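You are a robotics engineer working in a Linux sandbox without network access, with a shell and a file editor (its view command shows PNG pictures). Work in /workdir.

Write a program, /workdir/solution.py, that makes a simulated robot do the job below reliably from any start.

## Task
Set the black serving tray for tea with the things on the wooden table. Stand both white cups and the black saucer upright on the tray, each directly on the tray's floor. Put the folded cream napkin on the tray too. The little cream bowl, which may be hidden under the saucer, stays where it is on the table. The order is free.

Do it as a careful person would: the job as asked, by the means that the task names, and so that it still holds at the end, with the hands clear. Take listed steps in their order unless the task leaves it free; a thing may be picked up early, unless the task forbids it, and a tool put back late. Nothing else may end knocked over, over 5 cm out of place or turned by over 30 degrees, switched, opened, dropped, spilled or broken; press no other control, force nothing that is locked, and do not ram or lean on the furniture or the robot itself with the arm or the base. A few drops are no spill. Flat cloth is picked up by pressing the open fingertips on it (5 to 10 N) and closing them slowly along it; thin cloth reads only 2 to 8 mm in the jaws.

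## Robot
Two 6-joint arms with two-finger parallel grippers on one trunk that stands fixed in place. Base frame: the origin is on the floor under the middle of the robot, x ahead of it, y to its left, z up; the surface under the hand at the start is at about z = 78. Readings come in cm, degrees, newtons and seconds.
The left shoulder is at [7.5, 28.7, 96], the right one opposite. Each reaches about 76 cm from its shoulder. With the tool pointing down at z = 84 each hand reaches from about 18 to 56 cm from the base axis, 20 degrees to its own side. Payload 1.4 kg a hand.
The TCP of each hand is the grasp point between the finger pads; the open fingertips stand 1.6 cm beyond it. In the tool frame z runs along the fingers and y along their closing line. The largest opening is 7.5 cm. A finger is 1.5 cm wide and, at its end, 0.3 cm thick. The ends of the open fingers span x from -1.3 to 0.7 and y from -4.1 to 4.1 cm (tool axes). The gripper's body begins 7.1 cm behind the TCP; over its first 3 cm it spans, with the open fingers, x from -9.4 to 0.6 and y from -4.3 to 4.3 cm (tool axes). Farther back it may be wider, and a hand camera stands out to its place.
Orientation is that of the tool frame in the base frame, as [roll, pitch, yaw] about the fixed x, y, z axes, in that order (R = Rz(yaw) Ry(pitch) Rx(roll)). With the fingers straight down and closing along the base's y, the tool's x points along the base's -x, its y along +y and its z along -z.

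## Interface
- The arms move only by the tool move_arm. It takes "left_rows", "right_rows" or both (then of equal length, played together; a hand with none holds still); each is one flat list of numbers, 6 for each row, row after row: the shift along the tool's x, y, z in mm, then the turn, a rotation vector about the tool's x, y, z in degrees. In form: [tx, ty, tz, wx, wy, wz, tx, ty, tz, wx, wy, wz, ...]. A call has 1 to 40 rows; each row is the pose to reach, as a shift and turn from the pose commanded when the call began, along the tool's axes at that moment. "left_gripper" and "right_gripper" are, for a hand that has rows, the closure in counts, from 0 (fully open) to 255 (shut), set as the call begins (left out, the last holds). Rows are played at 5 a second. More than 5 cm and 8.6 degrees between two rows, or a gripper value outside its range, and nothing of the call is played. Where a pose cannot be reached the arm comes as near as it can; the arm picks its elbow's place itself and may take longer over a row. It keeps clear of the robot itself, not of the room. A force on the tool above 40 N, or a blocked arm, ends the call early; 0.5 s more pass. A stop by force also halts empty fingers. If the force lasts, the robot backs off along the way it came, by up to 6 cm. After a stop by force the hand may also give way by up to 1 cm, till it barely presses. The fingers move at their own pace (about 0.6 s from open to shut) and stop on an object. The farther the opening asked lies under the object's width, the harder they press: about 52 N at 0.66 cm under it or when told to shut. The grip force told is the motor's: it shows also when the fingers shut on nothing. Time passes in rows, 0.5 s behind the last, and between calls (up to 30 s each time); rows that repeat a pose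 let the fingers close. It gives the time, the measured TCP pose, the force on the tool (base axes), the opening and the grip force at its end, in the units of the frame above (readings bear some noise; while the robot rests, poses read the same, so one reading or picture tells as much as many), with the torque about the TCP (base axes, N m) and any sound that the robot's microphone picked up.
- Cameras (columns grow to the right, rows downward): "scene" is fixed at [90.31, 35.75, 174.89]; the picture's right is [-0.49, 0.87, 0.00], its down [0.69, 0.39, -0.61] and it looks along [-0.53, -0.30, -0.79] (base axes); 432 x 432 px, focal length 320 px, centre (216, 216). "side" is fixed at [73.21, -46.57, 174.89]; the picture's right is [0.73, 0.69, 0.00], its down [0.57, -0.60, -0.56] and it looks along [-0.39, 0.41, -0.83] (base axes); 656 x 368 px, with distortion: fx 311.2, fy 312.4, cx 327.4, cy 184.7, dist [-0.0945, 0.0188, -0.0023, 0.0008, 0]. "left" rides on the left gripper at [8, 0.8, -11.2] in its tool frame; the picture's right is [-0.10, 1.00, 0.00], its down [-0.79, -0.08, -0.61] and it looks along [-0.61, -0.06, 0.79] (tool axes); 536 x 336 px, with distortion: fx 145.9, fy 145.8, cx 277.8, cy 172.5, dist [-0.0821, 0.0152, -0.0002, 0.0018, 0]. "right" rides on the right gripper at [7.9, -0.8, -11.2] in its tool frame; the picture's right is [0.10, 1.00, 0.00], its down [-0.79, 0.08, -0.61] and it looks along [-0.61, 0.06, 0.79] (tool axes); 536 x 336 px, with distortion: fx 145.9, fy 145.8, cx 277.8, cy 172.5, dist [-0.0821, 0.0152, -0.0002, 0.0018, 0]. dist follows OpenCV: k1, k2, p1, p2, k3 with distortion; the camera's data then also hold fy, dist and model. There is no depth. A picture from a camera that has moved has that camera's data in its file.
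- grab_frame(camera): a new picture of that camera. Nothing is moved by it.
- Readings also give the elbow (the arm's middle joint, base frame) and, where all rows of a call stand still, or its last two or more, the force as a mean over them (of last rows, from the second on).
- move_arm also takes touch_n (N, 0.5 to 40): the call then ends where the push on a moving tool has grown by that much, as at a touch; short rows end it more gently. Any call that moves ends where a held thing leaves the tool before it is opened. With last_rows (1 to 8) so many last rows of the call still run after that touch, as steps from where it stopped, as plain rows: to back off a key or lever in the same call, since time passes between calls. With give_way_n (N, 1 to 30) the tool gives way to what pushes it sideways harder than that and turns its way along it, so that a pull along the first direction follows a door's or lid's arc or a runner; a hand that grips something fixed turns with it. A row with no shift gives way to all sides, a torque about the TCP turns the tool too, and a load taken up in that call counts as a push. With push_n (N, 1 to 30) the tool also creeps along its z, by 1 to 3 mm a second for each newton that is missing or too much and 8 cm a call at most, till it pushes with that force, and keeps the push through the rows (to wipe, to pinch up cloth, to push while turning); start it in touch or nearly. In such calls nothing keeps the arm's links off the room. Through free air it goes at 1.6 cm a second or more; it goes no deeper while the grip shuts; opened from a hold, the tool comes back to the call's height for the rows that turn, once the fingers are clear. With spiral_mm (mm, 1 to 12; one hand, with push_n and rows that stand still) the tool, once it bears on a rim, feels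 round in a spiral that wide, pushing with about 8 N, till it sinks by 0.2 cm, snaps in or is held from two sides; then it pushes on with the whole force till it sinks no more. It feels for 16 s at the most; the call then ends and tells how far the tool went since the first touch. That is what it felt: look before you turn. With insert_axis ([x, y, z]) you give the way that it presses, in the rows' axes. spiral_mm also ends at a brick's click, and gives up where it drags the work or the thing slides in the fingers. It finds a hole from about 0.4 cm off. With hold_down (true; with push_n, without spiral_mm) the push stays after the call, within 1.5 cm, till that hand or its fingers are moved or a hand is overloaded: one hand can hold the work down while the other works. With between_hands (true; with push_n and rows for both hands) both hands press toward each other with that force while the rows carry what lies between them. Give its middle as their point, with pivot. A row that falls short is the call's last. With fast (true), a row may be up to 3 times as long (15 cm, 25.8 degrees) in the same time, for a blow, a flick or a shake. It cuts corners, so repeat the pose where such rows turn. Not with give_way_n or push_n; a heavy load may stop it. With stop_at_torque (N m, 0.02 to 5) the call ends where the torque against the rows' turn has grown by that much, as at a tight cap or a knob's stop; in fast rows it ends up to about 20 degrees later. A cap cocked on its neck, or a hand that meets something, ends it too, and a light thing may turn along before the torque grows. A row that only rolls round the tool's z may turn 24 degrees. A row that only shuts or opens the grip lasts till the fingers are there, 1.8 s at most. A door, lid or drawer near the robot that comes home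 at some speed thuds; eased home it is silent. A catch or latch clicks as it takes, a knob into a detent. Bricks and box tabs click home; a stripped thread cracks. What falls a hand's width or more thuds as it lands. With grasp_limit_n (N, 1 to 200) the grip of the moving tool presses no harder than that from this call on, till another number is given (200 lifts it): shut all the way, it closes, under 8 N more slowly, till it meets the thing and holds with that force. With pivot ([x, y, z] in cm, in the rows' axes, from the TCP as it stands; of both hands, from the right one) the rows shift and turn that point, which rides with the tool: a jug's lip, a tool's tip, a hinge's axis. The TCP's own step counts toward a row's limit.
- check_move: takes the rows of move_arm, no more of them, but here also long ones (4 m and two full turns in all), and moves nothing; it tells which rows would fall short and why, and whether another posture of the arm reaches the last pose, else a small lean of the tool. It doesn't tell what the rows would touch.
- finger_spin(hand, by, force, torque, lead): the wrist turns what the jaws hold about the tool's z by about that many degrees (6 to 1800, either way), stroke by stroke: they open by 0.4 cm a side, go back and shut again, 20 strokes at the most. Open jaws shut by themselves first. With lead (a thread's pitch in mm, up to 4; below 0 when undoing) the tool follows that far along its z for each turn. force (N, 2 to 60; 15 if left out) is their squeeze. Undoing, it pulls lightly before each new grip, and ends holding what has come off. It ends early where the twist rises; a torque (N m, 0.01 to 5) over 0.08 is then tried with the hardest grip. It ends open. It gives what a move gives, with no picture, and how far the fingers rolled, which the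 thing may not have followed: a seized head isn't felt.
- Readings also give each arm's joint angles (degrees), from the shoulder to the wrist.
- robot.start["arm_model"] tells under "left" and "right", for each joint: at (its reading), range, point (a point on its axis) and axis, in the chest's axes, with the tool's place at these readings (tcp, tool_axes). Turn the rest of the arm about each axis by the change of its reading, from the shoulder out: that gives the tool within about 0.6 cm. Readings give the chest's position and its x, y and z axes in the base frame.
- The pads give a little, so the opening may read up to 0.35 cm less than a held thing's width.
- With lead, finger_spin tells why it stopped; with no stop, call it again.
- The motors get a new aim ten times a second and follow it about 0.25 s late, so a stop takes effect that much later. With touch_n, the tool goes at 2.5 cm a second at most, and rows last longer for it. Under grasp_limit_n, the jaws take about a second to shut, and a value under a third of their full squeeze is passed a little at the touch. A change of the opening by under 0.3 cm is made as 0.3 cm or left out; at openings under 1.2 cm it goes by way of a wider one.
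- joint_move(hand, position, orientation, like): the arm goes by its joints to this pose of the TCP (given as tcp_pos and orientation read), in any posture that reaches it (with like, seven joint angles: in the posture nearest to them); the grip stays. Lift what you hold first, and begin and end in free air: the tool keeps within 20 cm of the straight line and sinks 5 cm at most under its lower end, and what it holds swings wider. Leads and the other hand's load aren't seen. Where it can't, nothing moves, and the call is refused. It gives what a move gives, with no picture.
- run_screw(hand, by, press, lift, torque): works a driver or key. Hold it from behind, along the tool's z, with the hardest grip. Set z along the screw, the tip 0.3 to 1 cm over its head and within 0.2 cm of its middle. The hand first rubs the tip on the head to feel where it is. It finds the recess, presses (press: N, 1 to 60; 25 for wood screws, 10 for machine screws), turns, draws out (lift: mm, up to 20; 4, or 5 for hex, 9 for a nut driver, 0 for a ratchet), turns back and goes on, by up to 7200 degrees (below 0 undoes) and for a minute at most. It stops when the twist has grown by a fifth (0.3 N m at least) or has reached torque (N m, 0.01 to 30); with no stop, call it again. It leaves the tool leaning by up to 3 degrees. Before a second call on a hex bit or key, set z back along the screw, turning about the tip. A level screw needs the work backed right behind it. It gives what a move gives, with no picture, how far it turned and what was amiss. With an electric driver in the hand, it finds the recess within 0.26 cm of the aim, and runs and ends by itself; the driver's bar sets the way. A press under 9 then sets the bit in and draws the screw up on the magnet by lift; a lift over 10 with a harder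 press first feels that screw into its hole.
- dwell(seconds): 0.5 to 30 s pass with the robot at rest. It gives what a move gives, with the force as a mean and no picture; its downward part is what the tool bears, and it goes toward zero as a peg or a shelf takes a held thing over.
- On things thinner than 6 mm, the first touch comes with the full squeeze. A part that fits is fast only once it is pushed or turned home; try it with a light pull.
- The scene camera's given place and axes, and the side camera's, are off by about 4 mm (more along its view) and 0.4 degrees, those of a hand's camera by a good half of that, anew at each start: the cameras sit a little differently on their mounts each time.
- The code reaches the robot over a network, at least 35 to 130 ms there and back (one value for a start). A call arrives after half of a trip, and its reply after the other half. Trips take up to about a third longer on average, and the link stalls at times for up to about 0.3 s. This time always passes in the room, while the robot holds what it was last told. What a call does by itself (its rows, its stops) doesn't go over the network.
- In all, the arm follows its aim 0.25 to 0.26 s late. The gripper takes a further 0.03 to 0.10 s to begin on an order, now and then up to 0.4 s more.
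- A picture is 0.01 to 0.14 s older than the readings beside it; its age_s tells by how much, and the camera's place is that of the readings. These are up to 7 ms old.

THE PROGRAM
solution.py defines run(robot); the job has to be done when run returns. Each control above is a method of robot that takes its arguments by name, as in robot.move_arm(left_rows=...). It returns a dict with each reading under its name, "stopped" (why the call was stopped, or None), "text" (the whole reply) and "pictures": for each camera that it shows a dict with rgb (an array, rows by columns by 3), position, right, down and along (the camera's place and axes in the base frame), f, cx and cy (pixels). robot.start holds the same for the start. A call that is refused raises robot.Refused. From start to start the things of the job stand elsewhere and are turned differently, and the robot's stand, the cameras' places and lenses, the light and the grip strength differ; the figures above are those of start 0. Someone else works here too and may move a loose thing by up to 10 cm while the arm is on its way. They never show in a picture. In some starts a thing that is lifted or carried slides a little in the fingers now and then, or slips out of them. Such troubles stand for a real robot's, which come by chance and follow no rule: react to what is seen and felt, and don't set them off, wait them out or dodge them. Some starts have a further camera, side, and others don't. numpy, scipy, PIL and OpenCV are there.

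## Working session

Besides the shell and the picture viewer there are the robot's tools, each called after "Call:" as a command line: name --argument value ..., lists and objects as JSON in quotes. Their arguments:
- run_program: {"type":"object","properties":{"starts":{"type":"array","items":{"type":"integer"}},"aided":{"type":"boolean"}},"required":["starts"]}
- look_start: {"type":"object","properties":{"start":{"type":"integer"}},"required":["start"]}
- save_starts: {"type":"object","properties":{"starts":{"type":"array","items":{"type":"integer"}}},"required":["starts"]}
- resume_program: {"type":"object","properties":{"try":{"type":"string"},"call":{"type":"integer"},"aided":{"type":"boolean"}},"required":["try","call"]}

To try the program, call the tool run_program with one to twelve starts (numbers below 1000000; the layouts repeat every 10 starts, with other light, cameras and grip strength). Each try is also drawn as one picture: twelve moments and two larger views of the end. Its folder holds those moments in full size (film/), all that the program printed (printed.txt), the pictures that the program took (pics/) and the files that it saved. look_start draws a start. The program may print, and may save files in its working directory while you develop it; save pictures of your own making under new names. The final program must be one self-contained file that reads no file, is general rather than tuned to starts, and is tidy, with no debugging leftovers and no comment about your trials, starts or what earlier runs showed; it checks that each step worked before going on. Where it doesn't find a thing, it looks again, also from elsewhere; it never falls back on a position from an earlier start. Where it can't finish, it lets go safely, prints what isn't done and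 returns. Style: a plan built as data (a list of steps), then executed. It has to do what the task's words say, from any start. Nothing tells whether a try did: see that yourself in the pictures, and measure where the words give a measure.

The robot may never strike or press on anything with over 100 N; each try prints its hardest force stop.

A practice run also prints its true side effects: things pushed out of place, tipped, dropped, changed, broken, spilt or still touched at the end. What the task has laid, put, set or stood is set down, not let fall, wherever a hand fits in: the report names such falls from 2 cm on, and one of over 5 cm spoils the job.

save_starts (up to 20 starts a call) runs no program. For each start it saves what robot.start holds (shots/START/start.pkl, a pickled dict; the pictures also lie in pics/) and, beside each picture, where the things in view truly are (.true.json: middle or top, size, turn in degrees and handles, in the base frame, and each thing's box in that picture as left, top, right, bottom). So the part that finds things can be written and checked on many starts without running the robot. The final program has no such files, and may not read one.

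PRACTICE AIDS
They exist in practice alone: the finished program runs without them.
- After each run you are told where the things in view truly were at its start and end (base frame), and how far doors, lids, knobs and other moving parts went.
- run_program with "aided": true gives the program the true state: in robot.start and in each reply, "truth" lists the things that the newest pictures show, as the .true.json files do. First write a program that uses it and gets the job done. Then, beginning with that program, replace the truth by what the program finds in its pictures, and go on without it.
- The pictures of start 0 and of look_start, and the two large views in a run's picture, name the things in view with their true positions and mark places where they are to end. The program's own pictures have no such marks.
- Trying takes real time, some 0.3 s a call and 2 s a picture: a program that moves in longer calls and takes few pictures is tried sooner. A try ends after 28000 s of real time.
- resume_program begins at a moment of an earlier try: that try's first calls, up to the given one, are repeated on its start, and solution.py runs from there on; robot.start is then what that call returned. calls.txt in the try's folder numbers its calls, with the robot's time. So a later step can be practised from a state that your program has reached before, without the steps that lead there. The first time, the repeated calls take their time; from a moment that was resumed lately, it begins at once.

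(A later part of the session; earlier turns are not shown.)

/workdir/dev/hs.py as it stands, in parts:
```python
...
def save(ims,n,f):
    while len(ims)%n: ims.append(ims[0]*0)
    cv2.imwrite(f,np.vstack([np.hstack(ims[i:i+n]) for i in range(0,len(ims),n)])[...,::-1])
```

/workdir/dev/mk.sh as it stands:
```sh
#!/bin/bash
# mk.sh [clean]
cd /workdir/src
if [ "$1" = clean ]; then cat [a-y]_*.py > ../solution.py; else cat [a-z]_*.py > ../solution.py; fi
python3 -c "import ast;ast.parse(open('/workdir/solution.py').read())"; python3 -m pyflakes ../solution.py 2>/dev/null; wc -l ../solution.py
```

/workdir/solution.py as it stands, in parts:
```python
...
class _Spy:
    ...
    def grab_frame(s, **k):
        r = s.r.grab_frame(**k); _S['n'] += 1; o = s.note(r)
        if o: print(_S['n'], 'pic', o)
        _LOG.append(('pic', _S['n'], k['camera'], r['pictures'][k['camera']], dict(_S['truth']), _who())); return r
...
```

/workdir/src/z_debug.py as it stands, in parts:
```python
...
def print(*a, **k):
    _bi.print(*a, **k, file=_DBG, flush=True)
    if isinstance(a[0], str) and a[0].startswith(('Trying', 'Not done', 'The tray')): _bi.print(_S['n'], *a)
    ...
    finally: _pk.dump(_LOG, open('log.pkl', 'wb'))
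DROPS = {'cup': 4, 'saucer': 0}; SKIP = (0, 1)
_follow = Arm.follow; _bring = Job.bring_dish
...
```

```bash
cd /workdir; sed -i "s/^DROPS = {'cup': 4, 'saucer': 0}; SKIP = (0, 1)/DROPS = {'cup': 0, 'saucer': 0}; SKIP = ()/" src/z_debug.py; dev/mk.sh clean; cat dev/ends.py dev/t31.py dev/t32.py dev/t33.py dev/hs.py dev/ds.py; ls runs | tail -30
```

```text
1435 ../solution.py
exec(open('/workdir/dev/hs.py').read())
ims=[]
for r in sorted(sum([glob.glob('/workdir/runs/'+p) for p in sys.argv[1:]],[])):
    L=pickle.load(open(f'{r}/log.pkl','rb'))
    p=[e for e in L if e[0]=='pic' and e[2]=='scene'][-1]
    v=View(p[3]); t=true_of(p[4],'serving tray')[0]
    s=400/(length(v.place-t)**-1*v.focal[0]*46)
    im=draw(v,[],scale=s,gamma=0.8); m=(v.project(t)*s).astype(int)+300
    im=np.pad(im,((300,300),(300,300),(0,0)))[m[1]-200:m[1]+200,m[0]-200:m[0]+200].copy()
    cv2.putText(im,r.split('/')[-1]+' %.0f%%'%(100*p[4]['napkin']['lies_open']),(5,20),0,.6,(255,255,0),2); ims.append(im)
save(ims,min(4,(len(ims)+1)//2),'/workdir/pics/m1.png')
exec(open('/workdir/dev/ds.py').read())
ims=[]; seen=set(); keep=[]
for pat in sys.argv[1:]:
  for name,pics,balls,tr in dataset(pat,[]):
    for n in ('saucer','large cup','small cup'):
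        t=true_of(tr,n); key=(name.split(':')[0],n,tuple(np.round(np.array(tr[n]['centre'])/1.5)))
        if t[2]>3 and key not in seen:
            seen.add(key); keep.append((name,n,pics,balls,tr))
            if n=='saucer': continue
            T=true_of(tr,'serving tray'); tray=Thing('tray',T[0],T[1])
            print(name,n,'tilt',t[2],tr[n]['centre'],'handle',np.array(tr[n]['handles'][0])-tr[n]['centre'],'depth %.1f'%box_depth(tray.to_own(np.array(tr[n]['centre'])),TRAY_FLOOR))
            for p in pics[:2]:
                v=View(p); im=draw(v,[],scale=4,gamma=1)
                m=(v.project(np.array(tr[n]['centre']))*4).astype(int)+300
                im=np.pad(im,((300,300),(300,300),(0,0)))[m[1]-100:m[1]+100,m[0]-100:m[0]+100].copy()
                cv2.putText(im,name[9:]+' t%d'%t[2],(2,12),0,.5,(255,255,0),1); ims.append(im)
pickle.dump(keep,open('/tmp/fallen.pkl','wb'))
save(ims[:40],8,'/workdir/pics/m1.png')
exec(open('/workdir/dev/ds.py').read()); exec(open('/workdir/dev/lean.py').read())
import multiprocessing as mp
def prep(a):
    name,n,pics,balls,tr=a
    views=[View(p,balls) for p in pics[:2]]
    T=true_of(tr,'serving tray'); tray=sight(views,Thing('tray',np.r_[T[0][:2],78],T[1]))
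    offs=np.array([f.thing.foot-np.r_[T[0][:2],78] for f in tray.fits])
    sc=Scene(Thing('tray',np.r_[T[0][:2],78],T[1]),offs)
    cup=sc.resting(Thing('cup',true_of(tr,n)[0]))
    return name,n,[dict(p) for p in pics[:2]],balls,offs,cup,tr[n]['tilt'],np.array(tr[n]['centre'])
if __name__=='__main__':
    F=[a for a in pickle.load(open('/tmp/fallen.pkl','rb')) if a[1]!='saucer']
    seen=set()
    for name,pics,balls,tr in list(dataset('021_*',range(10)))+list(dataset('020_*',[])):
        for n in ('large cup','small cup'):
            key=(name.split(':')[0],n,tuple(np.round(np.array(tr[n]['centre'])/3)))
            if tr[n]['tilt']==0 and key not in seen: seen.add(key); F.append((name,n,pics,balls,tr))
    with mp.Pool(2) as p: pickle.dump(p.map(prep,F),open('/tmp/cups.pkl','wb'))
    print(len(F))
exec(open('/workdir/dev/hs.py').read()); exec(open('/workdir/dev/lean.py').read())
import multiprocessing as mp
exec(' '.join(sys.argv[1:]))
def job(a):
    name,n,pics,balls,offs,cup,tilt,c=a; views=[View(p,balls) for p in pics]; out=[]
    for k in (2,1):
        s=sight(views[:k],cup,offs[:k]); t=time.time()
        up,ln=find_lean(views[:k],offs[:k],s.thing); out.append((s.quality,up,ln,time.time()-t))
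    return out
if __name__=='__main__':
    D=pickle.load(open('/tmp/cups.pkl','rb'))
    with mp.Pool(2) as p: R=p.map(job,D)
    ims=[]
    for a,r in zip(D,R):
        if a[6]:
            print(a[0][4:],'tilt',a[6],*['| q%.2f up %.2f lean %.2f %s %.0f'%(q,up[0],ln[0],ln[1],length(ln[1])) for q,up,ln,t in r])
            for p,o in zip(a[2],a[4]):
                v=View(p); ln=r[0][2]; im=draw(v,[(SHAPES['cup']@ln[4].T+ln[3]+o,(255,0,0)),(lathe([(4.42,6.55)])@ln[4].T+ln[3]+o,(0,0,255))],scale=4,gamma=1)
                m=(v.project(a[7])*4).astype(int)+300
                ims.append(np.pad(im,((300,300),(300,300),(0,0)))[m[1]-100:m[1]+100,m[0]-100:m[0]+100].copy())
    save(ims,8,'/workdir/pics/m1.png')
    for k in (0,1):
        d=np.array([r[k][2][0]-r[k][1][0] for a,r in zip(D,R) if not a[6]]); print('upright',len(d),np.sort(d)[-8:],'t%.1f'%R[0][k][3])
exec(open('/workdir/dev/ld.py').read())
def true_of(truth,name):
    t=truth.get(name)
    if not t or 'centre' not in t: return None
    if name=='napkin': return np.r_[np.mean(t['corners'],0)[:2],78],0,0
    p=np.array(t['centre'],float)
    if 'cup' in name: p=p-1.35*heading(t['yaw'])
    if t['tilt']==0: p[2]=t['foot_top_z'][0]
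    else: p[2]-=t['size'][2]/2
    return p,t['yaw'],t['tilt']
def cases(runs,kind):
    out=[]
    for r in runs:
        L=pickle.load(open(f'{r}/log.pkl','rb')); pic=None; mv={}
        for e in L:
            if e[0]=='move': mv=e[2]
            if e[0]=='pic': pic=e
            if e[0]=='dish' and e[2]==kind:
                h=pic[2]
                tcp,fr=pose_of(mv,h)
                names=['saucer'] if kind=='saucer' else ['large cup','small cup']
                ts=[t for t in (true_of(pic[4],n) for n in names) if t]
                t=min(ts,key=lambda t:length(t[0]-e[3]))
                out.append(dict(run=r.split('/')[-1],n=e[1],pic=pic[3],hand=h,tcp=tcp,frame=fr,width=mv[h+'_width'],guess=e[3],found=e[4],true=t[0],yaw=t[1],tilt=t[2],truth=pic[4]))
    return out
def view_of(c): return View(c['pic'],arm_parts(c['hand'],c['tcp'],c['frame'],c['width'])[-5:-1])
def draw(v,things,scale=2,gamma=0.6,text=''):
    im=(255*(v.rgb/255.)**gamma).astype(np.uint8)
    im=cv2.resize(im,None,fx=scale,fy=scale,interpolation=cv2.INTER_CUBIC)
    for cloud,col in things:
        p=(v.project(v.silhouette(cloud,60)[0])+.5)*scale-.5
        for q in p: cv2.circle(im,(int(round(q[0])),int(round(q[1]))),1,col,-1)
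    cv2.putText(im,text,(5,20),0,.6,(255,255,0),2)
    return im
def save(ims,n,f):
    while len(ims)%n: ims.append(ims[0]*0)
    cv2.imwrite(f,np.vstack([np.hstack(ims[i:i+n]) for i in range(0,len(ims),n)])[...,::-1])
exec(open('/workdir/dev/t11.py').read().split("def feat")[0])
def dataset(pattern='01[678]_*',starts=range(20)):
    for s in starts:
        st,tr=load(s)
        yield f'S{s}',[st['pictures'][n] for n in('scene','side') if n in st['pictures']],balls_of(st),tr
    for r,ps,mv in surveys(sorted(glob.glob('/workdir/runs/'+pattern))):
        if r in('017_start0','017_start5','018_start9') and 12<ps[0][1]<100 and r!='018_start9': continue
        if mv is None: continue
        yield f'{r}:{ps[0][1]}',[p[3] for p in ps[:2]],balls_of(mv),ps[-1][4]
020_start28
020_start29
021_start23
021_start24
021_start30
021_start31
021_start32
021_start33
021_start34
021_start35
021_start36
021_start37
021_start38
021_start39
022_start40
022_start41
022_start42
022_start43
022_start44
022_start45
022_start46
022_start47
023_start50
023_start51
023_start52
023_start53
023_start54
023_start55
023_start56
023_start58
```

Call:
run_program --starts '[100,101,102,103,104,105,106,107,108,109]'

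```text
start 100: the program ran to its end; ended at 477 s after 180 calls; force stops 0; side effects: tasting bowl was pushed out of place; picture: runs/024_start100/film.png
truly, at the start (base frame, cm): saucer middle [53.0, -30.0, 82.1], turned -90.0 degrees; tray top [44.5, 11.0, 78.3], turned -11.0 degrees; small cup middle [42.1, 47.3, 81.1], turned 54.0 degrees; large cup middle [32.7, -29.5, 81.4], turned 135.0 degrees; napkin middle [72.9, -23.9, 78.2], its own corners [[71.5, -12.8, 78.1], [72.8, -13.4, 78.4], [71.4, -13.3, 78.2], [73.6, -12.9, 78.2]], 27% lying open; serving tray middle [44.5, 11.0, 79.2], turned -11.0 degrees; tasting bowl middle [53.0, -30.0, 79.5], turned -90.0 degrees
truly, at the end (base frame, cm): saucer middle [59.6, -35.8, 79.9], turned -43.0 degrees; tray top [44.5, 11.0, 78.3], turned -11.0 degrees; small cup middle [38.5, 20.4, 81.4], turned 56.0 degrees; large cup middle [52.7, 1.3, 81.7], turned 148.0 degrees; napkin middle [38.3, 4.9, 78.6], its own corners [[28.5, -0.1, 78.6], [28.2, 1.8, 78.7], [28.8, 0.6, 78.6], [28.1, 1.8, 78.5]], 26% lying open; teaspoon middle [21.5, 71.5, 86.7], turned -4.0 degrees; teaspoon middle [22.0, 76.2, 86.7], turned 3.0 degrees; tasting bowl middle [53.0, -30.8, 80.6], turned -92.0 degrees
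Trying to stand the saucer on the tray: the right arm stopped: stopped in row 2 (right hand): the held thing left the tool; the commanded pose is now the measured one.
Trying to stand the saucer on the tray: the saucer is not to be seen.
Trying to stand the saucer on the tray: the hand does not see the saucer where it was.
Trying to stand the saucer on the tray: the hand does not see the saucer where it was.
Trying to stand the saucer on the tray: the hand does not see the saucer where it was.
Not done: stand the saucer on the tray.

start 101: the program ran to its end; ended at 205 s after 94 calls; force stops 0; side effects: none; picture: runs/024_start101/film.png
truly, at the start (base frame, cm): saucer middle [48.0, -40.0, 82.1], turned -90.0 degrees; tray top [37.9, -3.9, 78.3], turned -88.0 degrees; small cup middle [44.5, 30.2, 81.1], turned 136.0 degrees; large cup middle [28.0, -46.1, 81.4], turned 123.0 degrees; napkin middle [67.9, -33.9, 78.2], its own corners [[66.5, -22.8, 78.1], [67.8, -23.4, 78.4], [66.4, -23.3, 78.2], [68.6, -22.9, 78.2]], 27% lying open; serving tray middle [37.9, -3.9, 79.2], turned -88.0 degrees; tasting bowl middle [48.0, -40.0, 79.5], turned -90.0 degrees
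truly, at the end (base frame, cm): saucer middle [31.2, 4.1, 79.4], turned -42.0 degrees; tray top [37.9, -3.9, 78.3], turned -88.0 degrees; small cup middle [44.2, 8.0, 81.4], turned 121.0 degrees; large cup middle [30.4, -12.6, 81.7], turned 121.0 degrees; napkin middle [43.6, -9.6, 78.7], its own corners [[36.2, -1.5, 78.4], [38.6, -0.3, 78.7], [37.6, -1.1, 78.6], [38.1, -0.6, 78.5]], 26% lying open; teaspoon middle [16.5, 61.5, 86.7], turned -4.0 degrees; teaspoon middle [17.0, 66.2, 86.7], turned 3.0 degrees; tasting bowl middle [48.0, -40.0, 79.5], turned -91.0 degrees; sugar bowl lid middle [49.5, 63.5, 93.6], turned -90.0 degrees; sugar bowl middle [49.5, 63.5, 89.2], turned -90.0 degrees
The tray is set.

start 102: the program ran to its end; ended at 234 s after 101 calls; force stops 0; side effects: none; picture: runs/024_start102/film.png
truly, at the start (base frame, cm): saucer middle [48.0, -40.0, 82.1], turned -90.0 degrees; tray top [47.1, -0.5, 78.3], turned 14.0 degrees; small cup middle [48.3, 26.9, 81.1], turned 13.0 degrees; large cup middle [32.7, -42.9, 81.4], turned 74.0 degrees; napkin middle [67.9, -33.9, 78.2], its own corners [[66.5, -22.8, 78.1], [67.8, -23.4, 78.4], [66.4, -23.3, 78.2], [68.6, -22.9, 78.2]], 27% lying open; serving tray middle [47.1, -0.5, 79.2], turned 14.0 degrees; tasting bowl middle [48.0, -40.0, 79.5], turned -90.0 degrees
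truly, at the end (base frame, cm): saucer middle [56.1, -3.0, 79.4], turned -52.0 degrees; tray top [47.1, -0.5, 78.3], turned 14.0 degrees; small cup middle [56.8, 8.9, 81.4], turned -42.0 degrees; large cup middle [40.4, -8.1, 81.7], turned 71.0 degrees; napkin middle [38.4, 4.1, 78.7], its own corners [[31.5, -4.5, 78.4], [30.5, -2.5, 78.7], [31.5, -3.8, 78.5], [30.2, -2.8, 78.5]], 25% lying open; teaspoon middle [16.5, 61.5, 86.7], turned -4.0 degrees; teaspoon middle [17.0, 66.2, 86.7], turned 3.0 degrees; tasting bowl middle [48.0, -40.0, 79.5], turned -90.0 degrees; sugar bowl lid middle [49.5, 63.5, 93.6], turned -90.0 degrees; sugar bowl middle [49.5, 63.5, 89.2], turned -90.0 degrees
The tray is set.

start 103: the program ran to its end; ended at 282 s after 118 calls; force stops 0; side effects: none; picture: runs/024_start103/film.png
truly, at the start (base frame, cm): saucer middle [53.0, -40.0, 82.1], turned -90.0 degrees; tray top [50.5, -3.7, 78.3], turned 1.0 degrees; small cup middle [43.0, 26.1, 81.1], turned -143.0 degrees; large cup middle [28.3, -32.3, 81.4], turned 7.0 degrees; napkin middle [72.9, -33.9, 78.2], its own corners [[71.5, -22.8, 78.1], [72.8, -23.4, 78.4], [71.4, -23.3, 78.2], [73.6, -22.9, 78.2]], 27% lying open; serving tray middle [50.5, -3.7, 79.2], turned 1.0 degrees; tasting bowl middle [53.0, -40.0, 79.5], turned -90.0 degrees
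truly, at the end (base frame, cm): saucer middle [58.9, -8.6, 79.4], turned -51.0 degrees; tray top [50.5, -3.7, 78.3], turned 1.0 degrees; small cup middle [59.6, 5.7, 81.4], turned 145.0 degrees; large cup middle [42.2, -10.4, 81.7], turned 50.0 degrees; napkin middle [44.3, 1.8, 78.8], its own corners [[36.6, -5.7, 78.4], [35.7, -3.5, 78.7], [36.7, -4.9, 78.5], [35.6, -4.0, 78.5]], 24% lying open; teaspoon middle [21.5, 61.5, 86.7], turned -4.0 degrees; teaspoon middle [22.0, 66.2, 86.7], turned 3.0 degrees; tasting bowl middle [53.0, -40.0, 79.5], turned -88.0 degrees; sugar bowl lid middle [54.5, 63.5, 93.6], turned -90.0 degrees; sugar bowl middle [54.5, 63.5, 89.2], turned -90.0 degrees
Trying to stand the first cup on the tray: the hand does not see the cup where it was.
The tray is set.

start 104: the program ran to its end; ended at 263 s after 114 calls; force stops 0; side effects: none; picture: runs/024_start104/film.png
truly, at the start (base frame, cm): saucer middle [53.0, -35.0, 82.1], turned -90.0 degrees; tray top [40.4, 6.2, 78.3], turned 175.0 degrees; small cup middle [58.3, 33.3, 81.1], turned -147.0 degrees; large cup middle [32.7, -26.4, 81.4], turned -37.0 degrees; napkin middle [72.9, -28.9, 78.2], its own corners [[71.5, -17.8, 78.1], [72.8, -18.4, 78.4], [71.4, -18.3, 78.2], [73.6, -17.9, 78.2]], 27% lying open; serving tray middle [40.4, 6.2, 79.2], turned 175.0 degrees; tasting bowl middle [53.0, -35.0, 79.5], turned -90.0 degrees
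truly, at the end (base frame, cm): saucer middle [34.5, 11.4, 79.4], turned -52.0 degrees; tray top [40.4, 6.2, 78.3], turned 175.0 degrees; small cup middle [52.3, 11.2, 81.4], turned -108.0 degrees; large cup middle [55.2, -0.8, 81.7], turned 45.0 degrees; napkin middle [42.1, 0.0, 78.9], its own corners [[33.0, -5.9, 78.4], [33.9, -5.4, 78.6], [33.2, -5.5, 78.5], [32.7, -4.3, 78.5]], 23% lying open; teaspoon middle [21.5, 66.5, 86.7], turned -4.0 degrees; teaspoon middle [22.0, 71.2, 86.7], turned 3.0 degrees; tasting bowl middle [53.0, -35.0, 79.5], turned -90.0 degrees; sugar bowl lid middle [54.5, 68.5, 93.6], turned -90.0 degrees; sugar bowl middle [54.5, 68.5, 89.2], turned -90.0 degrees
The tray is set.

start 105: the program ran to its end; ended at 241 s after 110 calls; force stops 0; side effects: none; picture: runs/024_start105/film.png
truly, at the start (base frame, cm): saucer middle [53.0, -40.0, 82.1], turned -90.0 degrees; tray top [52.8, -5.1, 78.3], turned -174.0 degrees; small cup middle [52.3, 26.6, 81.1], turned 104.0 degrees; large cup middle [33.0, -31.4, 81.4], turned -108.0 degrees; napkin middle [72.9, -33.9, 78.2], its own corners [[71.5, -22.8, 78.1], [72.8, -23.4, 78.4], [71.4, -23.3, 78.2], [73.6, -22.9, 78.2]], 27% lying open; serving tray middle [52.8, -5.1, 79.2], turned -174.0 degrees; tasting bowl middle [53.0, -40.0, 79.5], turned -90.0 degrees
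truly, at the end (base frame, cm): saucer middle [61.7, -9.1, 79.4], turned -42.0 degrees; tray top [52.8, -5.1, 78.3], turned -174.0 degrees; small cup middle [63.4, 5.0, 81.4], turned 42.0 degrees; large cup middle [43.4, -13.0, 81.7], turned -126.0 degrees; napkin middle [46.1, 1.7, 78.7], its own corners [[38.5, -6.0, 78.4], [37.6, -4.0, 78.8], [38.2, -5.1, 78.5], [37.2, -4.3, 78.5]], 25% lying open; teaspoon middle [21.5, 61.5, 86.7], turned -4.0 degrees; teaspoon middle [22.0, 66.2, 86.7], turned 3.0 degrees; tasting bowl middle [53.0, -40.0, 79.5], turned -89.0 degrees; sugar bowl middle [54.5, 63.5, 89.2], turned -90.0 degrees
The tray is set.

start 106: the program ran to its end; ended at 264 s after 120 calls; force stops 0; side effects: none; picture: runs/024_start106/film.png
truly, at the start (base frame, cm): saucer middle [53.0, -35.0, 82.1], turned -90.0 degrees; tray top [56.3, 3.6, 78.3], turned 176.0 degrees; small cup middle [38.8, 31.5, 81.1], turned -83.0 degrees; large cup middle [32.9, -28.6, 81.4], turned 158.0 degrees; napkin middle [72.9, -28.9, 78.2], its own corners [[71.5, -17.8, 78.1], [72.8, -18.4, 78.4], [71.4, -18.3, 78.2], [73.6, -17.9, 78.2]], 27% lying open; serving tray middle [56.3, 3.6, 79.2], turned 176.0 degrees; tasting bowl middle [53.0, -35.0, 79.5], turned -90.0 degrees
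truly, at the end (base frame, cm): saucer middle [65.6, 8.1, 79.4], turned -100.0 degrees; tray top [56.3, 3.6, 78.3], turned 176.0 degrees; small cup middle [48.5, 10.0, 81.4], turned -73.0 degrees; large cup middle [61.3, -4.3, 81.7], turned -165.0 degrees; napkin middle [50.3, -1.2, 78.8], its own corners [[40.8, -6.2, 78.4], [40.8, -4.2, 78.7], [41.1, -5.3, 78.5], [40.3, -4.3, 78.5]], 24% lying open; teaspoon middle [21.5, 66.5, 86.7], turned -4.0 degrees; teaspoon middle [22.0, 71.2, 86.7], turned 3.0 degrees; tasting bowl middle [53.0, -35.0, 79.5], turned -91.0 degrees
The tray is set.

start 107: the program ran to its end; ended at 270 s after 116 calls; force stops 0; side effects: none; picture: runs/024_start107/film.png
truly, at the start (base frame, cm): saucer middle [53.0, -40.0, 82.1], turned -90.0 degrees; tray top [41.9, -5.4, 78.3], turned -95.0 degrees; small cup middle [43.8, 27.2, 81.1], turned -82.0 degrees; large cup middle [34.2, -36.4, 81.4], turned -27.0 degrees; napkin middle [72.9, -33.9, 78.2], its own corners [[71.5, -22.8, 78.1], [72.8, -23.4, 78.4], [71.4, -23.3, 78.2], [73.6, -22.9, 78.2]], 27% lying open; serving tray middle [41.9, -5.4, 79.2], turned -95.0 degrees; tasting bowl middle [53.0, -40.0, 79.5], turned -90.0 degrees
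truly, at the end (base frame, cm): saucer middle [47.6, 1.3, 79.4], turned -77.0 degrees; tray top [41.9, -5.4, 78.3], turned -95.0 degrees; small cup middle [35.6, 5.5, 81.4], turned -32.0 degrees; large cup middle [36.1, -6.1, 81.7], turned -24.0 degrees; napkin middle [40.2, -15.9, 78.6], its own corners [[30.4, -21.2, 78.4], [30.4, -19.0, 78.7], [30.7, -20.4, 78.5], [29.9, -19.2, 78.5]], 26% lying open; teaspoon middle [21.5, 61.5, 86.7], turned -4.0 degrees; teaspoon middle [22.0, 66.2, 86.7], turned 3.0 degrees; tasting bowl middle [53.0, -40.0, 79.5], turned -91.0 degrees; sugar bowl lid middle [54.5, 63.5, 93.6], turned -90.0 degrees; sugar bowl middle [54.5, 63.5, 89.2], turned -90.0 degrees; tea box middle [22.0, 79.0, 125.9], turned -1.0 degrees
Trying to stand the second cup on the tray: the hand does not see the cup where it was.
The tray is set.

start 108: the program ran to its end; ended at 245 s after 106 calls; force stops 0; side effects: none; picture: runs/024_start108/film.png
truly, at the start (base frame, cm): saucer middle [53.0, -40.0, 82.1], turned -90.0 degrees; tray top [58.2, -3.8, 78.3], turned -9.0 degrees; small cup middle [43.3, 36.6, 81.1], turned -170.0 degrees; large cup middle [36.5, -38.0, 81.4], turned 60.0 degrees; napkin middle [72.9, -33.9, 78.2], its own corners [[71.5, -22.8, 78.1], [72.8, -23.4, 78.4], [71.4, -23.3, 78.2], [73.6, -22.9, 78.2]], 27% lying open; serving tray middle [58.2, -3.8, 79.2], turned -9.0 degrees; tasting bowl middle [53.0, -40.0, 79.5], turned -90.0 degrees
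truly, at the end (base frame, cm): saucer middle [68.0, -0.2, 79.4], turned -129.0 degrees; tray top [58.2, -3.8, 78.3], turned -9.0 degrees; small cup middle [49.0, 3.6, 81.4], turned -118.0 degrees; large cup middle [67.2, -12.8, 81.7], turned 43.0 degrees; napkin middle [49.9, -10.0, 78.6], its own corners [[40.3, -14.9, 78.4], [40.0, -13.2, 78.7], [40.3, -14.3, 78.9], [39.5, -13.4, 78.6]], 26% lying open; teaspoon middle [21.5, 61.5, 86.7], turned -4.0 degrees; teaspoon middle [22.0, 66.2, 86.7], turned 3.0 degrees; tasting bowl middle [53.0, -40.0, 79.5], turned -91.0 degrees; sugar bowl lid middle [54.5, 63.5, 93.6], turned -90.0 degrees; sugar bowl middle [54.5, 63.5, 89.2], turned -90.0 degrees; tea box middle [22.0, 79.0, 125.9], turned -1.0 degrees
The tray is set.

start 109: the program ran to its end; ended at 274 s after 118 calls; force stops 0; side effects: none; picture: runs/024_start109/film.png
truly, at the start (base frame, cm): saucer middle [53.0, -35.0, 82.1], turned -90.0 degrees; tray top [44.6, 0.8, 78.3], turned -82.0 degrees; small cup middle [39.5, 41.7, 81.1], turned 90.0 degrees; large cup middle [27.2, -41.5, 81.4], turned 138.0 degrees; napkin middle [72.9, -28.9, 78.2], its own corners [[71.5, -17.8, 78.1], [72.8, -18.4, 78.4], [71.4, -18.3, 78.2], [73.6, -17.9, 78.2]], 27% lying open; serving tray middle [44.6, 0.8, 79.2], turned -82.0 degrees; tasting bowl middle [53.0, -35.0, 79.5], turned -90.0 degrees
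truly, at the end (base frame, cm): saucer middle [50.0, -2.4, 79.4], turned -79.0 degrees; tray top [44.6, 0.8, 78.3], turned -82.0 degrees; small cup middle [48.0, 12.8, 81.4], turned 61.0 degrees; large cup middle [38.0, -9.4, 81.7], turned 142.0 degrees; napkin middle [37.2, 7.0, 78.8], its own corners [[30.0, 14.9, 78.4], [31.8, 15.5, 78.7], [31.0, 15.1, 78.6], [31.7, 15.9, 78.5]], 24% lying open; teaspoon middle [21.5, 66.5, 86.7], turned -4.0 degrees; teaspoon middle [22.0, 71.2, 86.7], turned 3.0 degrees; tasting bowl middle [53.0, -35.0, 79.5], turned -90.0 degrees; sugar bowl lid middle [54.5, 68.5, 93.6], turned -90.0 degrees; sugar bowl middle [54.5, 68.5, 89.2], turned -90.0 degrees
The tray is set.
```

View /workdir/runs/024_start100/film.png

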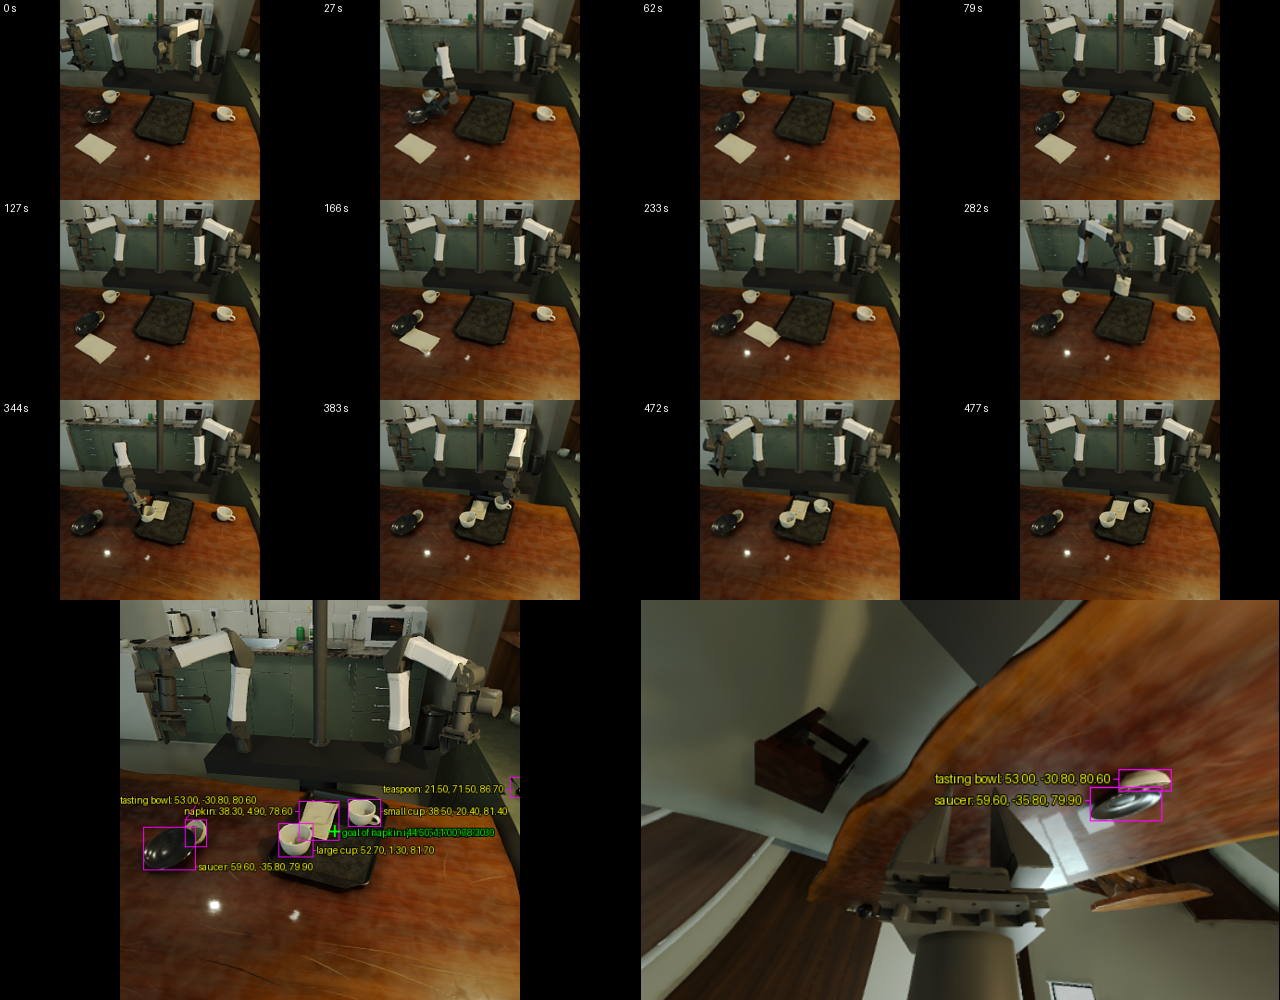

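```bash
cd /workdir; ls runs/024_start100 runs/024_start100/film; ls runs/024_start100/pics | head -30; head -30 runs/024_start100/calls.txt | cut -c1-220; cat runs/024_start100/printed.txt; cp -r src src_v24; cp solution.py dev/solution_v24.py
```

```text
runs/024_start100:
calls.txt
film
film.png
pics
printed.txt
solution.py

runs/024_start100/film:
00_0s.png
01_27s.png
02_62s.png
03_79s.png
04_127s.png
05_166s.png
06_233s.png
07_282s.png
08_344s.png
09_383s.png
10_472s.png
11_477s.png
000_left.json
000_left.png
000_right.json
000_right.png
000_scene.json
000_scene.png
000_side.json
000_side.png
004_scene.json
004_scene.png
005_side.json
005_side.png
009_right.json
009_right.png
011_right.json
011_right.png
021_scene.json
021_scene.png
022_side.json
022_side.png
025_right.json
025_right.png
029_right.json
029_right.png
033_left.json
033_left.png
038_left.json
038_left.png
041_scene.json
041_scene.png
1 5.0 s move_arm
2 11.2 s move_arm
3 11.3 s grab_frame
4 11.4 s grab_frame
5 21.5 s move_arm
6 22.5 s move_arm
7 22.6 s grab_frame
8 24.5 s move_arm
9 24.5 s grab_frame
10 26.7 s move_arm
11 29.9 s move_arm
12 31.7 s move_arm
13 33.4 s move_arm
14 34.8 s move_arm
15 43.4 s move_arm
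16 43.5 s grab_frame
17 43.6 s grab_frame
18 49.0 s move_arm
19 49.1 s grab_frame
20 51.9 s move_arm
21 57.0 s move_arm
22 57.0 s grab_frame
23 62.1 s move_arm
24 67.1 s move_arm
25 67.2 s grab_frame
26 72.2 s move_arm
27 75.4 s move_arm
28 75.5 s grab_frame
29 78.7 s move_arm
30 78.8 s grab_frame
Trying to stand the saucer on the tray: the right arm stopped: stopped in row 2 (right hand): the held thing left the tool; the commanded pose is now the measured one.
Trying to stand the saucer on the tray: the saucer is not to be seen.
Trying to stand the saucer on the tray: the hand does not see the saucer where it was.
Trying to stand the saucer on the tray: the hand does not see the saucer where it was.
Trying to stand the saucer on the tray: the hand does not see the saucer where it was.
Not done: stand the saucer on the tray.
```

```bash
cd /workdir; cat > /tmp/m.py <<'E'
from PIL import Image
import sys
fs=['runs/024_start100/pics/011_right.png','runs/024_start100/film/01_27s.png','runs/024_start100/pics/021_scene.png','runs/024_start100/pics/022_side.png']
W=Image.new('RGB',(1400,1000))
a=Image.open(fs[0]).convert('RGB'); W.paste(a.resize((700,439)),(0,0))
a=Image.open(fs[1]).convert('RGB'); print(a.size); s=a.size[0]/432; W.paste(a.crop([int(s*v) for v in (20,150,200,300)]).resize((600,500),Image.BICUBIC),(750,0))
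a=Image.open(fs[2]).convert('RGB'); W.paste(a.crop((0,180,180,330)).resize((600,500),Image.BICUBIC),(0,500))
a=Image.open(fs[3]).convert('RGB'); W.paste(a.crop((240,130,420,280)).resize((600,500),Image.BICUBIC),(750,500))
W.save('pics/m1.png')
E
python3 /tmp/m.py
```

```text
(640, 400)
```

View /workdir/pics/m1.png

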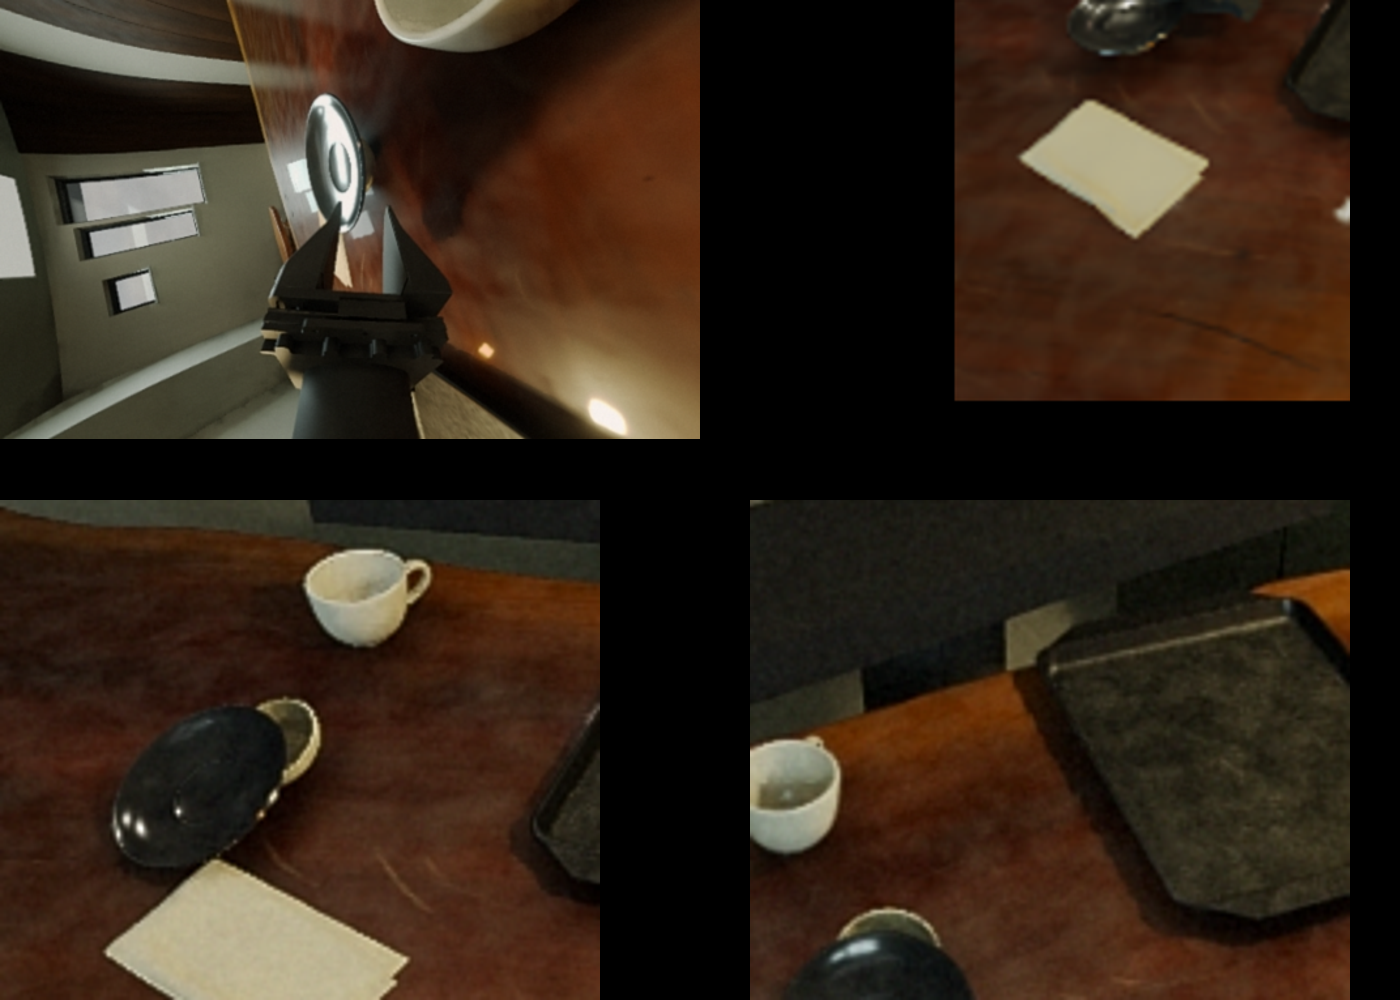

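```bash
cd /workdir; cat > dev/short.py <<'E'

_mv = _Spy.move_arm
def _mv2(s, **k):
    if _S['n'] > 15: raise SystemExit
    r = _mv(s, **k)
    if _S['n'] >= 10:
        s.grab_frame(camera='scene'); s.grab_frame(camera='right'); _S['n'] -= 2
    return r
_run2 = run
def run(robot):
    _Spy.move_arm = _mv2
    try: _run2(robot)
    except SystemExit: pass
E
dev/mk.sh; cat dev/short.py >> solution.py
```

```text
1529 ../solution.py
```

Call:
run_program --starts '[100]' --aided true

```text
start 100: the program ran to its end; ended at 38 s after 26 calls; force stops 0; side effects: saucer is still touched; picture: runs/025_start100/film.png
truly, at the start (base frame, cm): saucer middle [53.0, -30.0, 82.1], turned -90.0 degrees; tray top [44.5, 11.0, 78.3], turned -11.0 degrees; small cup middle [42.1, 47.3, 81.1], turned 54.0 degrees; large cup middle [32.7, -29.5, 81.4], turned 135.0 degrees; napkin middle [72.9, -23.9, 78.2], its own corners [[71.5, -12.8, 78.1], [72.8, -13.4, 78.4], [71.4, -13.3, 78.2], [73.6, -12.9, 78.2]], 27% lying open; serving tray middle [44.5, 11.0, 79.2], turned -11.0 degrees; tasting bowl middle [53.0, -30.0, 79.5], turned -90.0 degrees
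truly, at the end (base frame, cm): saucer middle [52.4, 14.8, 81.2], turned -28.0 degrees; tray top [44.5, 11.0, 78.3], turned -11.0 degrees; small cup middle [42.1, 47.3, 81.1], turned 54.0 degrees; large cup middle [32.7, -29.5, 81.4], turned 135.0 degrees; napkin middle [72.9, -23.9, 78.2], its own corners [[71.5, -12.8, 78.1], [72.8, -13.4, 78.4], [71.4, -13.3, 78.2], [73.6, -12.9, 78.2]], 27% lying open; serving tray middle [44.5, 11.0, 79.2], turned -11.0 degrees; teaspoon middle [21.5, 71.5, 86.7], turned -4.0 degrees; teaspoon middle [22.0, 76.2, 86.7], turned 3.0 degrees; tasting bowl middle [53.0, -30.0, 79.5], turned -89.0 degrees
```

```bash
cd /workdir; cat runs/025_start100/dbg.txt | cut -c1-260
```

```text
1 r swing<travel t5 [ 19.4 -46.   98. ] el114 Fz -0.1 w 7.5 
2 l swing<travel t11 [19.3 46.1 98. ] el114 Fz 1.9 w 7.5 
4 | SCENE | tray[46.2 10.3 78. ] e[ 1.7 -0.7  0. ] y1 | saucer[ 54. -30.  81.] e[ 1. -0.  0.] | napkin[ 73.6 -24.   78. ] e[0.7 0.1] h[10.1  5.5] y67 | bowl[ 54. -30.  78.] e[ 1. -0.  0.] | cup[ 34.4 -30.4  78. ] e[0.7 0.  0. ] y0 | cup[42.6 45.6 78. ] e[ 1.3 
    ARRANGE saucer[53.4 14.9] napkin[48.   2.3]y350 cup[33.5  4.6] cup[38.3 19.7] gap 0.8
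    TRANSFER right tilt 57 [-6.8  0.   1.8] 312.0 12.0
5 r swing<travel t21 [ 46.9 -22.1  91.9] el97 Fz 0.3 w 3.5 
6 r move<travel t22 [ 46.9 -22.1  90.6] el98 Fz 1.6 w 3.5 
    7 PLUMB [ 1.9 -4.2]
    7 DISH [ 53.3 -30.6  80.3] e[ 0.3 -0.6 -0.7] [-2.2  4.8] q0.76 s0.94
8 r move<pick_dish t24 [ 46.5 -22.7  84.9] el100 Fz 1.5 w 3.5 
    9 DISH [ 53.5 -30.3  80.4] e[ 0.5 -0.3 -0.6] [-2.4  5.2] q0.70 s0.89
10 r move<pick_dish t26 [ 48.9 -25.6  82.2] el99 Fz 1.5 w 3.5 
11 r grip<pick_dish t30 [ 49.2 -25.7  82.6] el99 Fz 1.5 w 0.5  [saucer [ 53.2 -30.   81.  -89.    3. ]] [tasting bowl [ 53.1 -30.   78.1 -89.    3. ]]
    CARRY top 6.5
12 r move<bring_dish t32 [ 48.7 -25.4  85. ] el99 Fz -4.7 w 0.5  [saucer [ 52.8 -29.4  82.8 -87.    8. ]] [tasting bowl [ 53. -30.  78. -89.   0.]]
13 r move<bring_dish t33 [ 49.1 -25.6  86.3] el98 Fz -4.5 w 0.5  [saucer [ 53.2 -29.6  84.2 -87.    6. ]]
14 r bring_dish<set_dish t38 [47.1 12.8 81.9] el68 Fz 0.4 w 0.5  [saucer [ 52.4  14.7  79.9 -28.    9. ]]
    HELD [-0.   0.2  0. ] true e[ 1.3 -0.5  0.2]
    PLACE [53.4 14.7 78.3]
```

```bash
cd /workdir; cat > solution.py <<'E'
def show(r):
    print(r.get('text','')[:900])
    for t in r.get('truth') or []:
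        if t['name'] in ('saucer','tasting bowl'): print(t)
def run(robot):
    show(robot.start)
    for c in ('scene','side','right'):
        r=robot.grab_frame(camera=c)
    show(robot.grab_frame(camera='scene'))
E
```

```text
(no output)
```

Call:
resume_program --try "024_start100" --call 12 --aided true

```text
start 100: the program ran to its end; ended at 32 s after 4 calls; force stops 0; side effects: saucer is still touched; picture: runs/026_start100/film.png
truly, at the start (base frame, cm): saucer middle [53.0, -30.0, 82.1], turned -90.0 degrees; tray top [44.5, 11.0, 78.3], turned -11.0 degrees; small cup middle [42.1, 47.3, 81.1], turned 54.0 degrees; large cup middle [32.7, -29.5, 81.4], turned 135.0 degrees; napkin middle [72.9, -23.9, 78.2], its own corners [[71.5, -12.8, 78.1], [72.8, -13.4, 78.4], [71.4, -13.3, 78.2], [73.6, -12.9, 78.2]], 27% lying open; serving tray middle [44.5, 11.0, 79.2], turned -11.0 degrees; tasting bowl middle [53.0, -30.0, 79.5], turned -90.0 degrees
truly, at the end (base frame, cm): saucer middle [52.9, -29.6, 83.9], turned -89.0 degrees; tray top [44.5, 11.0, 78.3], turned -11.0 degrees; small cup middle [42.1, 47.3, 81.1], turned 54.0 degrees; large cup middle [32.7, -29.5, 81.4], turned 135.0 degrees; napkin middle [72.9, -23.9, 78.2], its own corners [[71.5, -12.8, 78.1], [72.8, -13.4, 78.4], [71.4, -13.3, 78.2], [73.6, -12.9, 78.2]], 27% lying open; tasting bowl middle [53.0, -30.0, 79.5], turned -89.0 degrees; teaspoon middle [21.5, 71.5, 86.7], turned -4.0 degrees; teaspoon middle [22.0, 76.2, 86.7], turned 3.0 degrees; serving tray middle [44.5, 11.0, 79.2], turned -11.0 degrees
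time: 31.7
left_tcp_pos: [19.22, 46.09, 97.99]
left_orientation: [179.5, 7.8, -130.2]
left_force: [2.2, 1.5, 1.9]
left_torque: [-0.01, 0.03, 0.04]
left_width: 7.5
left_finger_force: 0.0
left_joint angles: [-50.2, -11.5, 0.0, 114.1, 69.7, 90.4, -0.4]
left_elbow: [3.91, 27.5, 121.89]
right_tcp_pos: [48.73, -25.37, 84.91]
right_orientation: [-128.2, -5.6, -137.0]
right_force: [-1.3, 0.2, -4.5]
right_torque: [0.03, 0.01, -0.03]
right_width: 0.47
right_finger_force: 47.1
right_joint angles: [25.3, 40.0, 0.0, 98.6, 25.0, 140.1, -28.1]
right_elbow: [23.11, -21.89, 116.21]
right joints allow a turn about the tool's z of: [150.0, -90.0]
chest position: [-0.0, -0.0, 96.01]
chest axes: [[1.0, 0.0, 0.0], [0.0, 1.0, 0.0], [0.0, 0.0, 1.0]]
{'name': 'saucer', 'centre': [52.8, -29.6, 83.9], 'size': [15.2, 14.8, 2.3], 'yaw': -89.0, 'tilt': 6, 'foot_top_z': [81.7, 86.1]}
{'name': 'tasting bowl', 'centre': [53.0, -30.0, 79.5], 'size': [8.5, 8.3, 3.0], 'yaw': -89.0, 'tilt': 0, 'foot_top_z': [78.0, 81.0]}
taken
{'name': 'saucer', 'centre': [52.9, -29.6, 83.9], 'size': [15.2, 14.8, 2.3], 'yaw': -89.0, 'tilt': 6, 'foot_top_z': [81.7, 86.1]}
{'name': 'tasting bowl', 'centre': [53.0, -30.0, 79.5], 'size': [8.5, 8.3, 3.0], 'yaw': -89.0, 'tilt': 0, 'foot_top_z': [78.0, 81.0]}
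```

Call:
resume_program --try "024_start100" --call 13 --aided true

```text
start 100: the program ran to its end; ended at 33 s after 4 calls; force stops 0; side effects: saucer is still touched; picture: runs/027_start100/film.png
truly, at the start (base frame, cm): saucer middle [53.0, -30.0, 82.1], turned -90.0 degrees; tray top [44.5, 11.0, 78.3], turned -11.0 degrees; small cup middle [42.1, 47.3, 81.1], turned 54.0 degrees; large cup middle [32.7, -29.5, 81.4], turned 135.0 degrees; napkin middle [72.9, -23.9, 78.2], its own corners [[71.5, -12.8, 78.1], [72.8, -13.4, 78.4], [71.4, -13.3, 78.2], [73.6, -12.9, 78.2]], 27% lying open; serving tray middle [44.5, 11.0, 79.2], turned -11.0 degrees; tasting bowl middle [53.0, -30.0, 79.5], turned -90.0 degrees
truly, at the end (base frame, cm): saucer middle [53.8, -29.8, 85.2], turned -87.0 degrees; tray top [44.5, 11.0, 78.3], turned -11.0 degrees; small cup middle [42.1, 47.3, 81.1], turned 54.0 degrees; large cup middle [32.7, -29.5, 81.4], turned 135.0 degrees; napkin middle [72.9, -23.9, 78.2], its own corners [[71.5, -12.8, 78.1], [72.8, -13.4, 78.4], [71.4, -13.3, 78.2], [73.6, -12.9, 78.2]], 27% lying open; tasting bowl middle [53.0, -30.0, 79.5], turned -89.0 degrees; teaspoon middle [21.5, 71.5, 86.7], turned -4.0 degrees; teaspoon middle [22.0, 76.2, 86.7], turned 3.0 degrees; serving tray middle [44.5, 11.0, 79.2], turned -11.0 degrees
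time: 33.0
left_tcp_pos: [19.22, 46.09, 97.99]
left_orientation: [179.5, 7.8, -130.2]
left_force: [2.3, 1.4, 1.9]
left_torque: [0.0, 0.04, 0.04]
left_width: 7.5
left_finger_force: 0.0
left_joint angles: [-50.2, -11.5, 0.0, 114.1, 69.7, 90.4, -0.4]
left_elbow: [3.91, 27.5, 121.89]
right_tcp_pos: [49.49, -25.54, 86.51]
right_orientation: [-124.7, -5.0, -137.6]
right_force: [-2.6, -1.3, -3.4]
right_torque: [0.1, 0.06, 0.01]
right_width: 0.48
right_finger_force: 39.1
right_joint angles: [25.4, 39.3, 0.0, 97.8, 24.0, 143.2, -29.2]
right_elbow: [22.91, -21.99, 116.41]
right joints allow a turn about the tool's z of: [150.0, -90.0]
chest position: [0.01, -0.0, 96.01]
chest axes: [[1.0, 0.0, -0.0001], [0.0, 1.0, 0.0], [0.0001, 0.0, 1.0]]
stopped in row 2 (right hand): the held thing left the tool; the commanded pose is now the measured one
{'name': 'saucer', 'centre': [53.9, -30.1, 86.0], 'size': [15.2, 14.8, 2.3], 'yaw': -87.0, 'tilt': 1, 'foot_top_z': [84.7, 87.4]}
{'name': 'tasting bowl', 'centre': [53.0, -30.0, 79.5], 'size': [8.5, 8.3, 3.0], 'yaw': -89.0, 'tilt': 0, 'foot_top_z': [78.0, 81.0]}
taken
{'name': 'saucer', 'centre': [53.8, -29.9, 85.4], 'size': [15.2, 14.8, 2.3], 'yaw': -87.0, 'tilt': 2, 'foot_top_z': [84.0, 86.8]}
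{'name': 'tasting bowl', 'centre': [53.0, -30.0, 79.5], 'size': [8.5, 8.3, 3.0], 'yaw': -89.0, 'tilt': 0, 'foot_top_z': [78.0, 81.0]}
```

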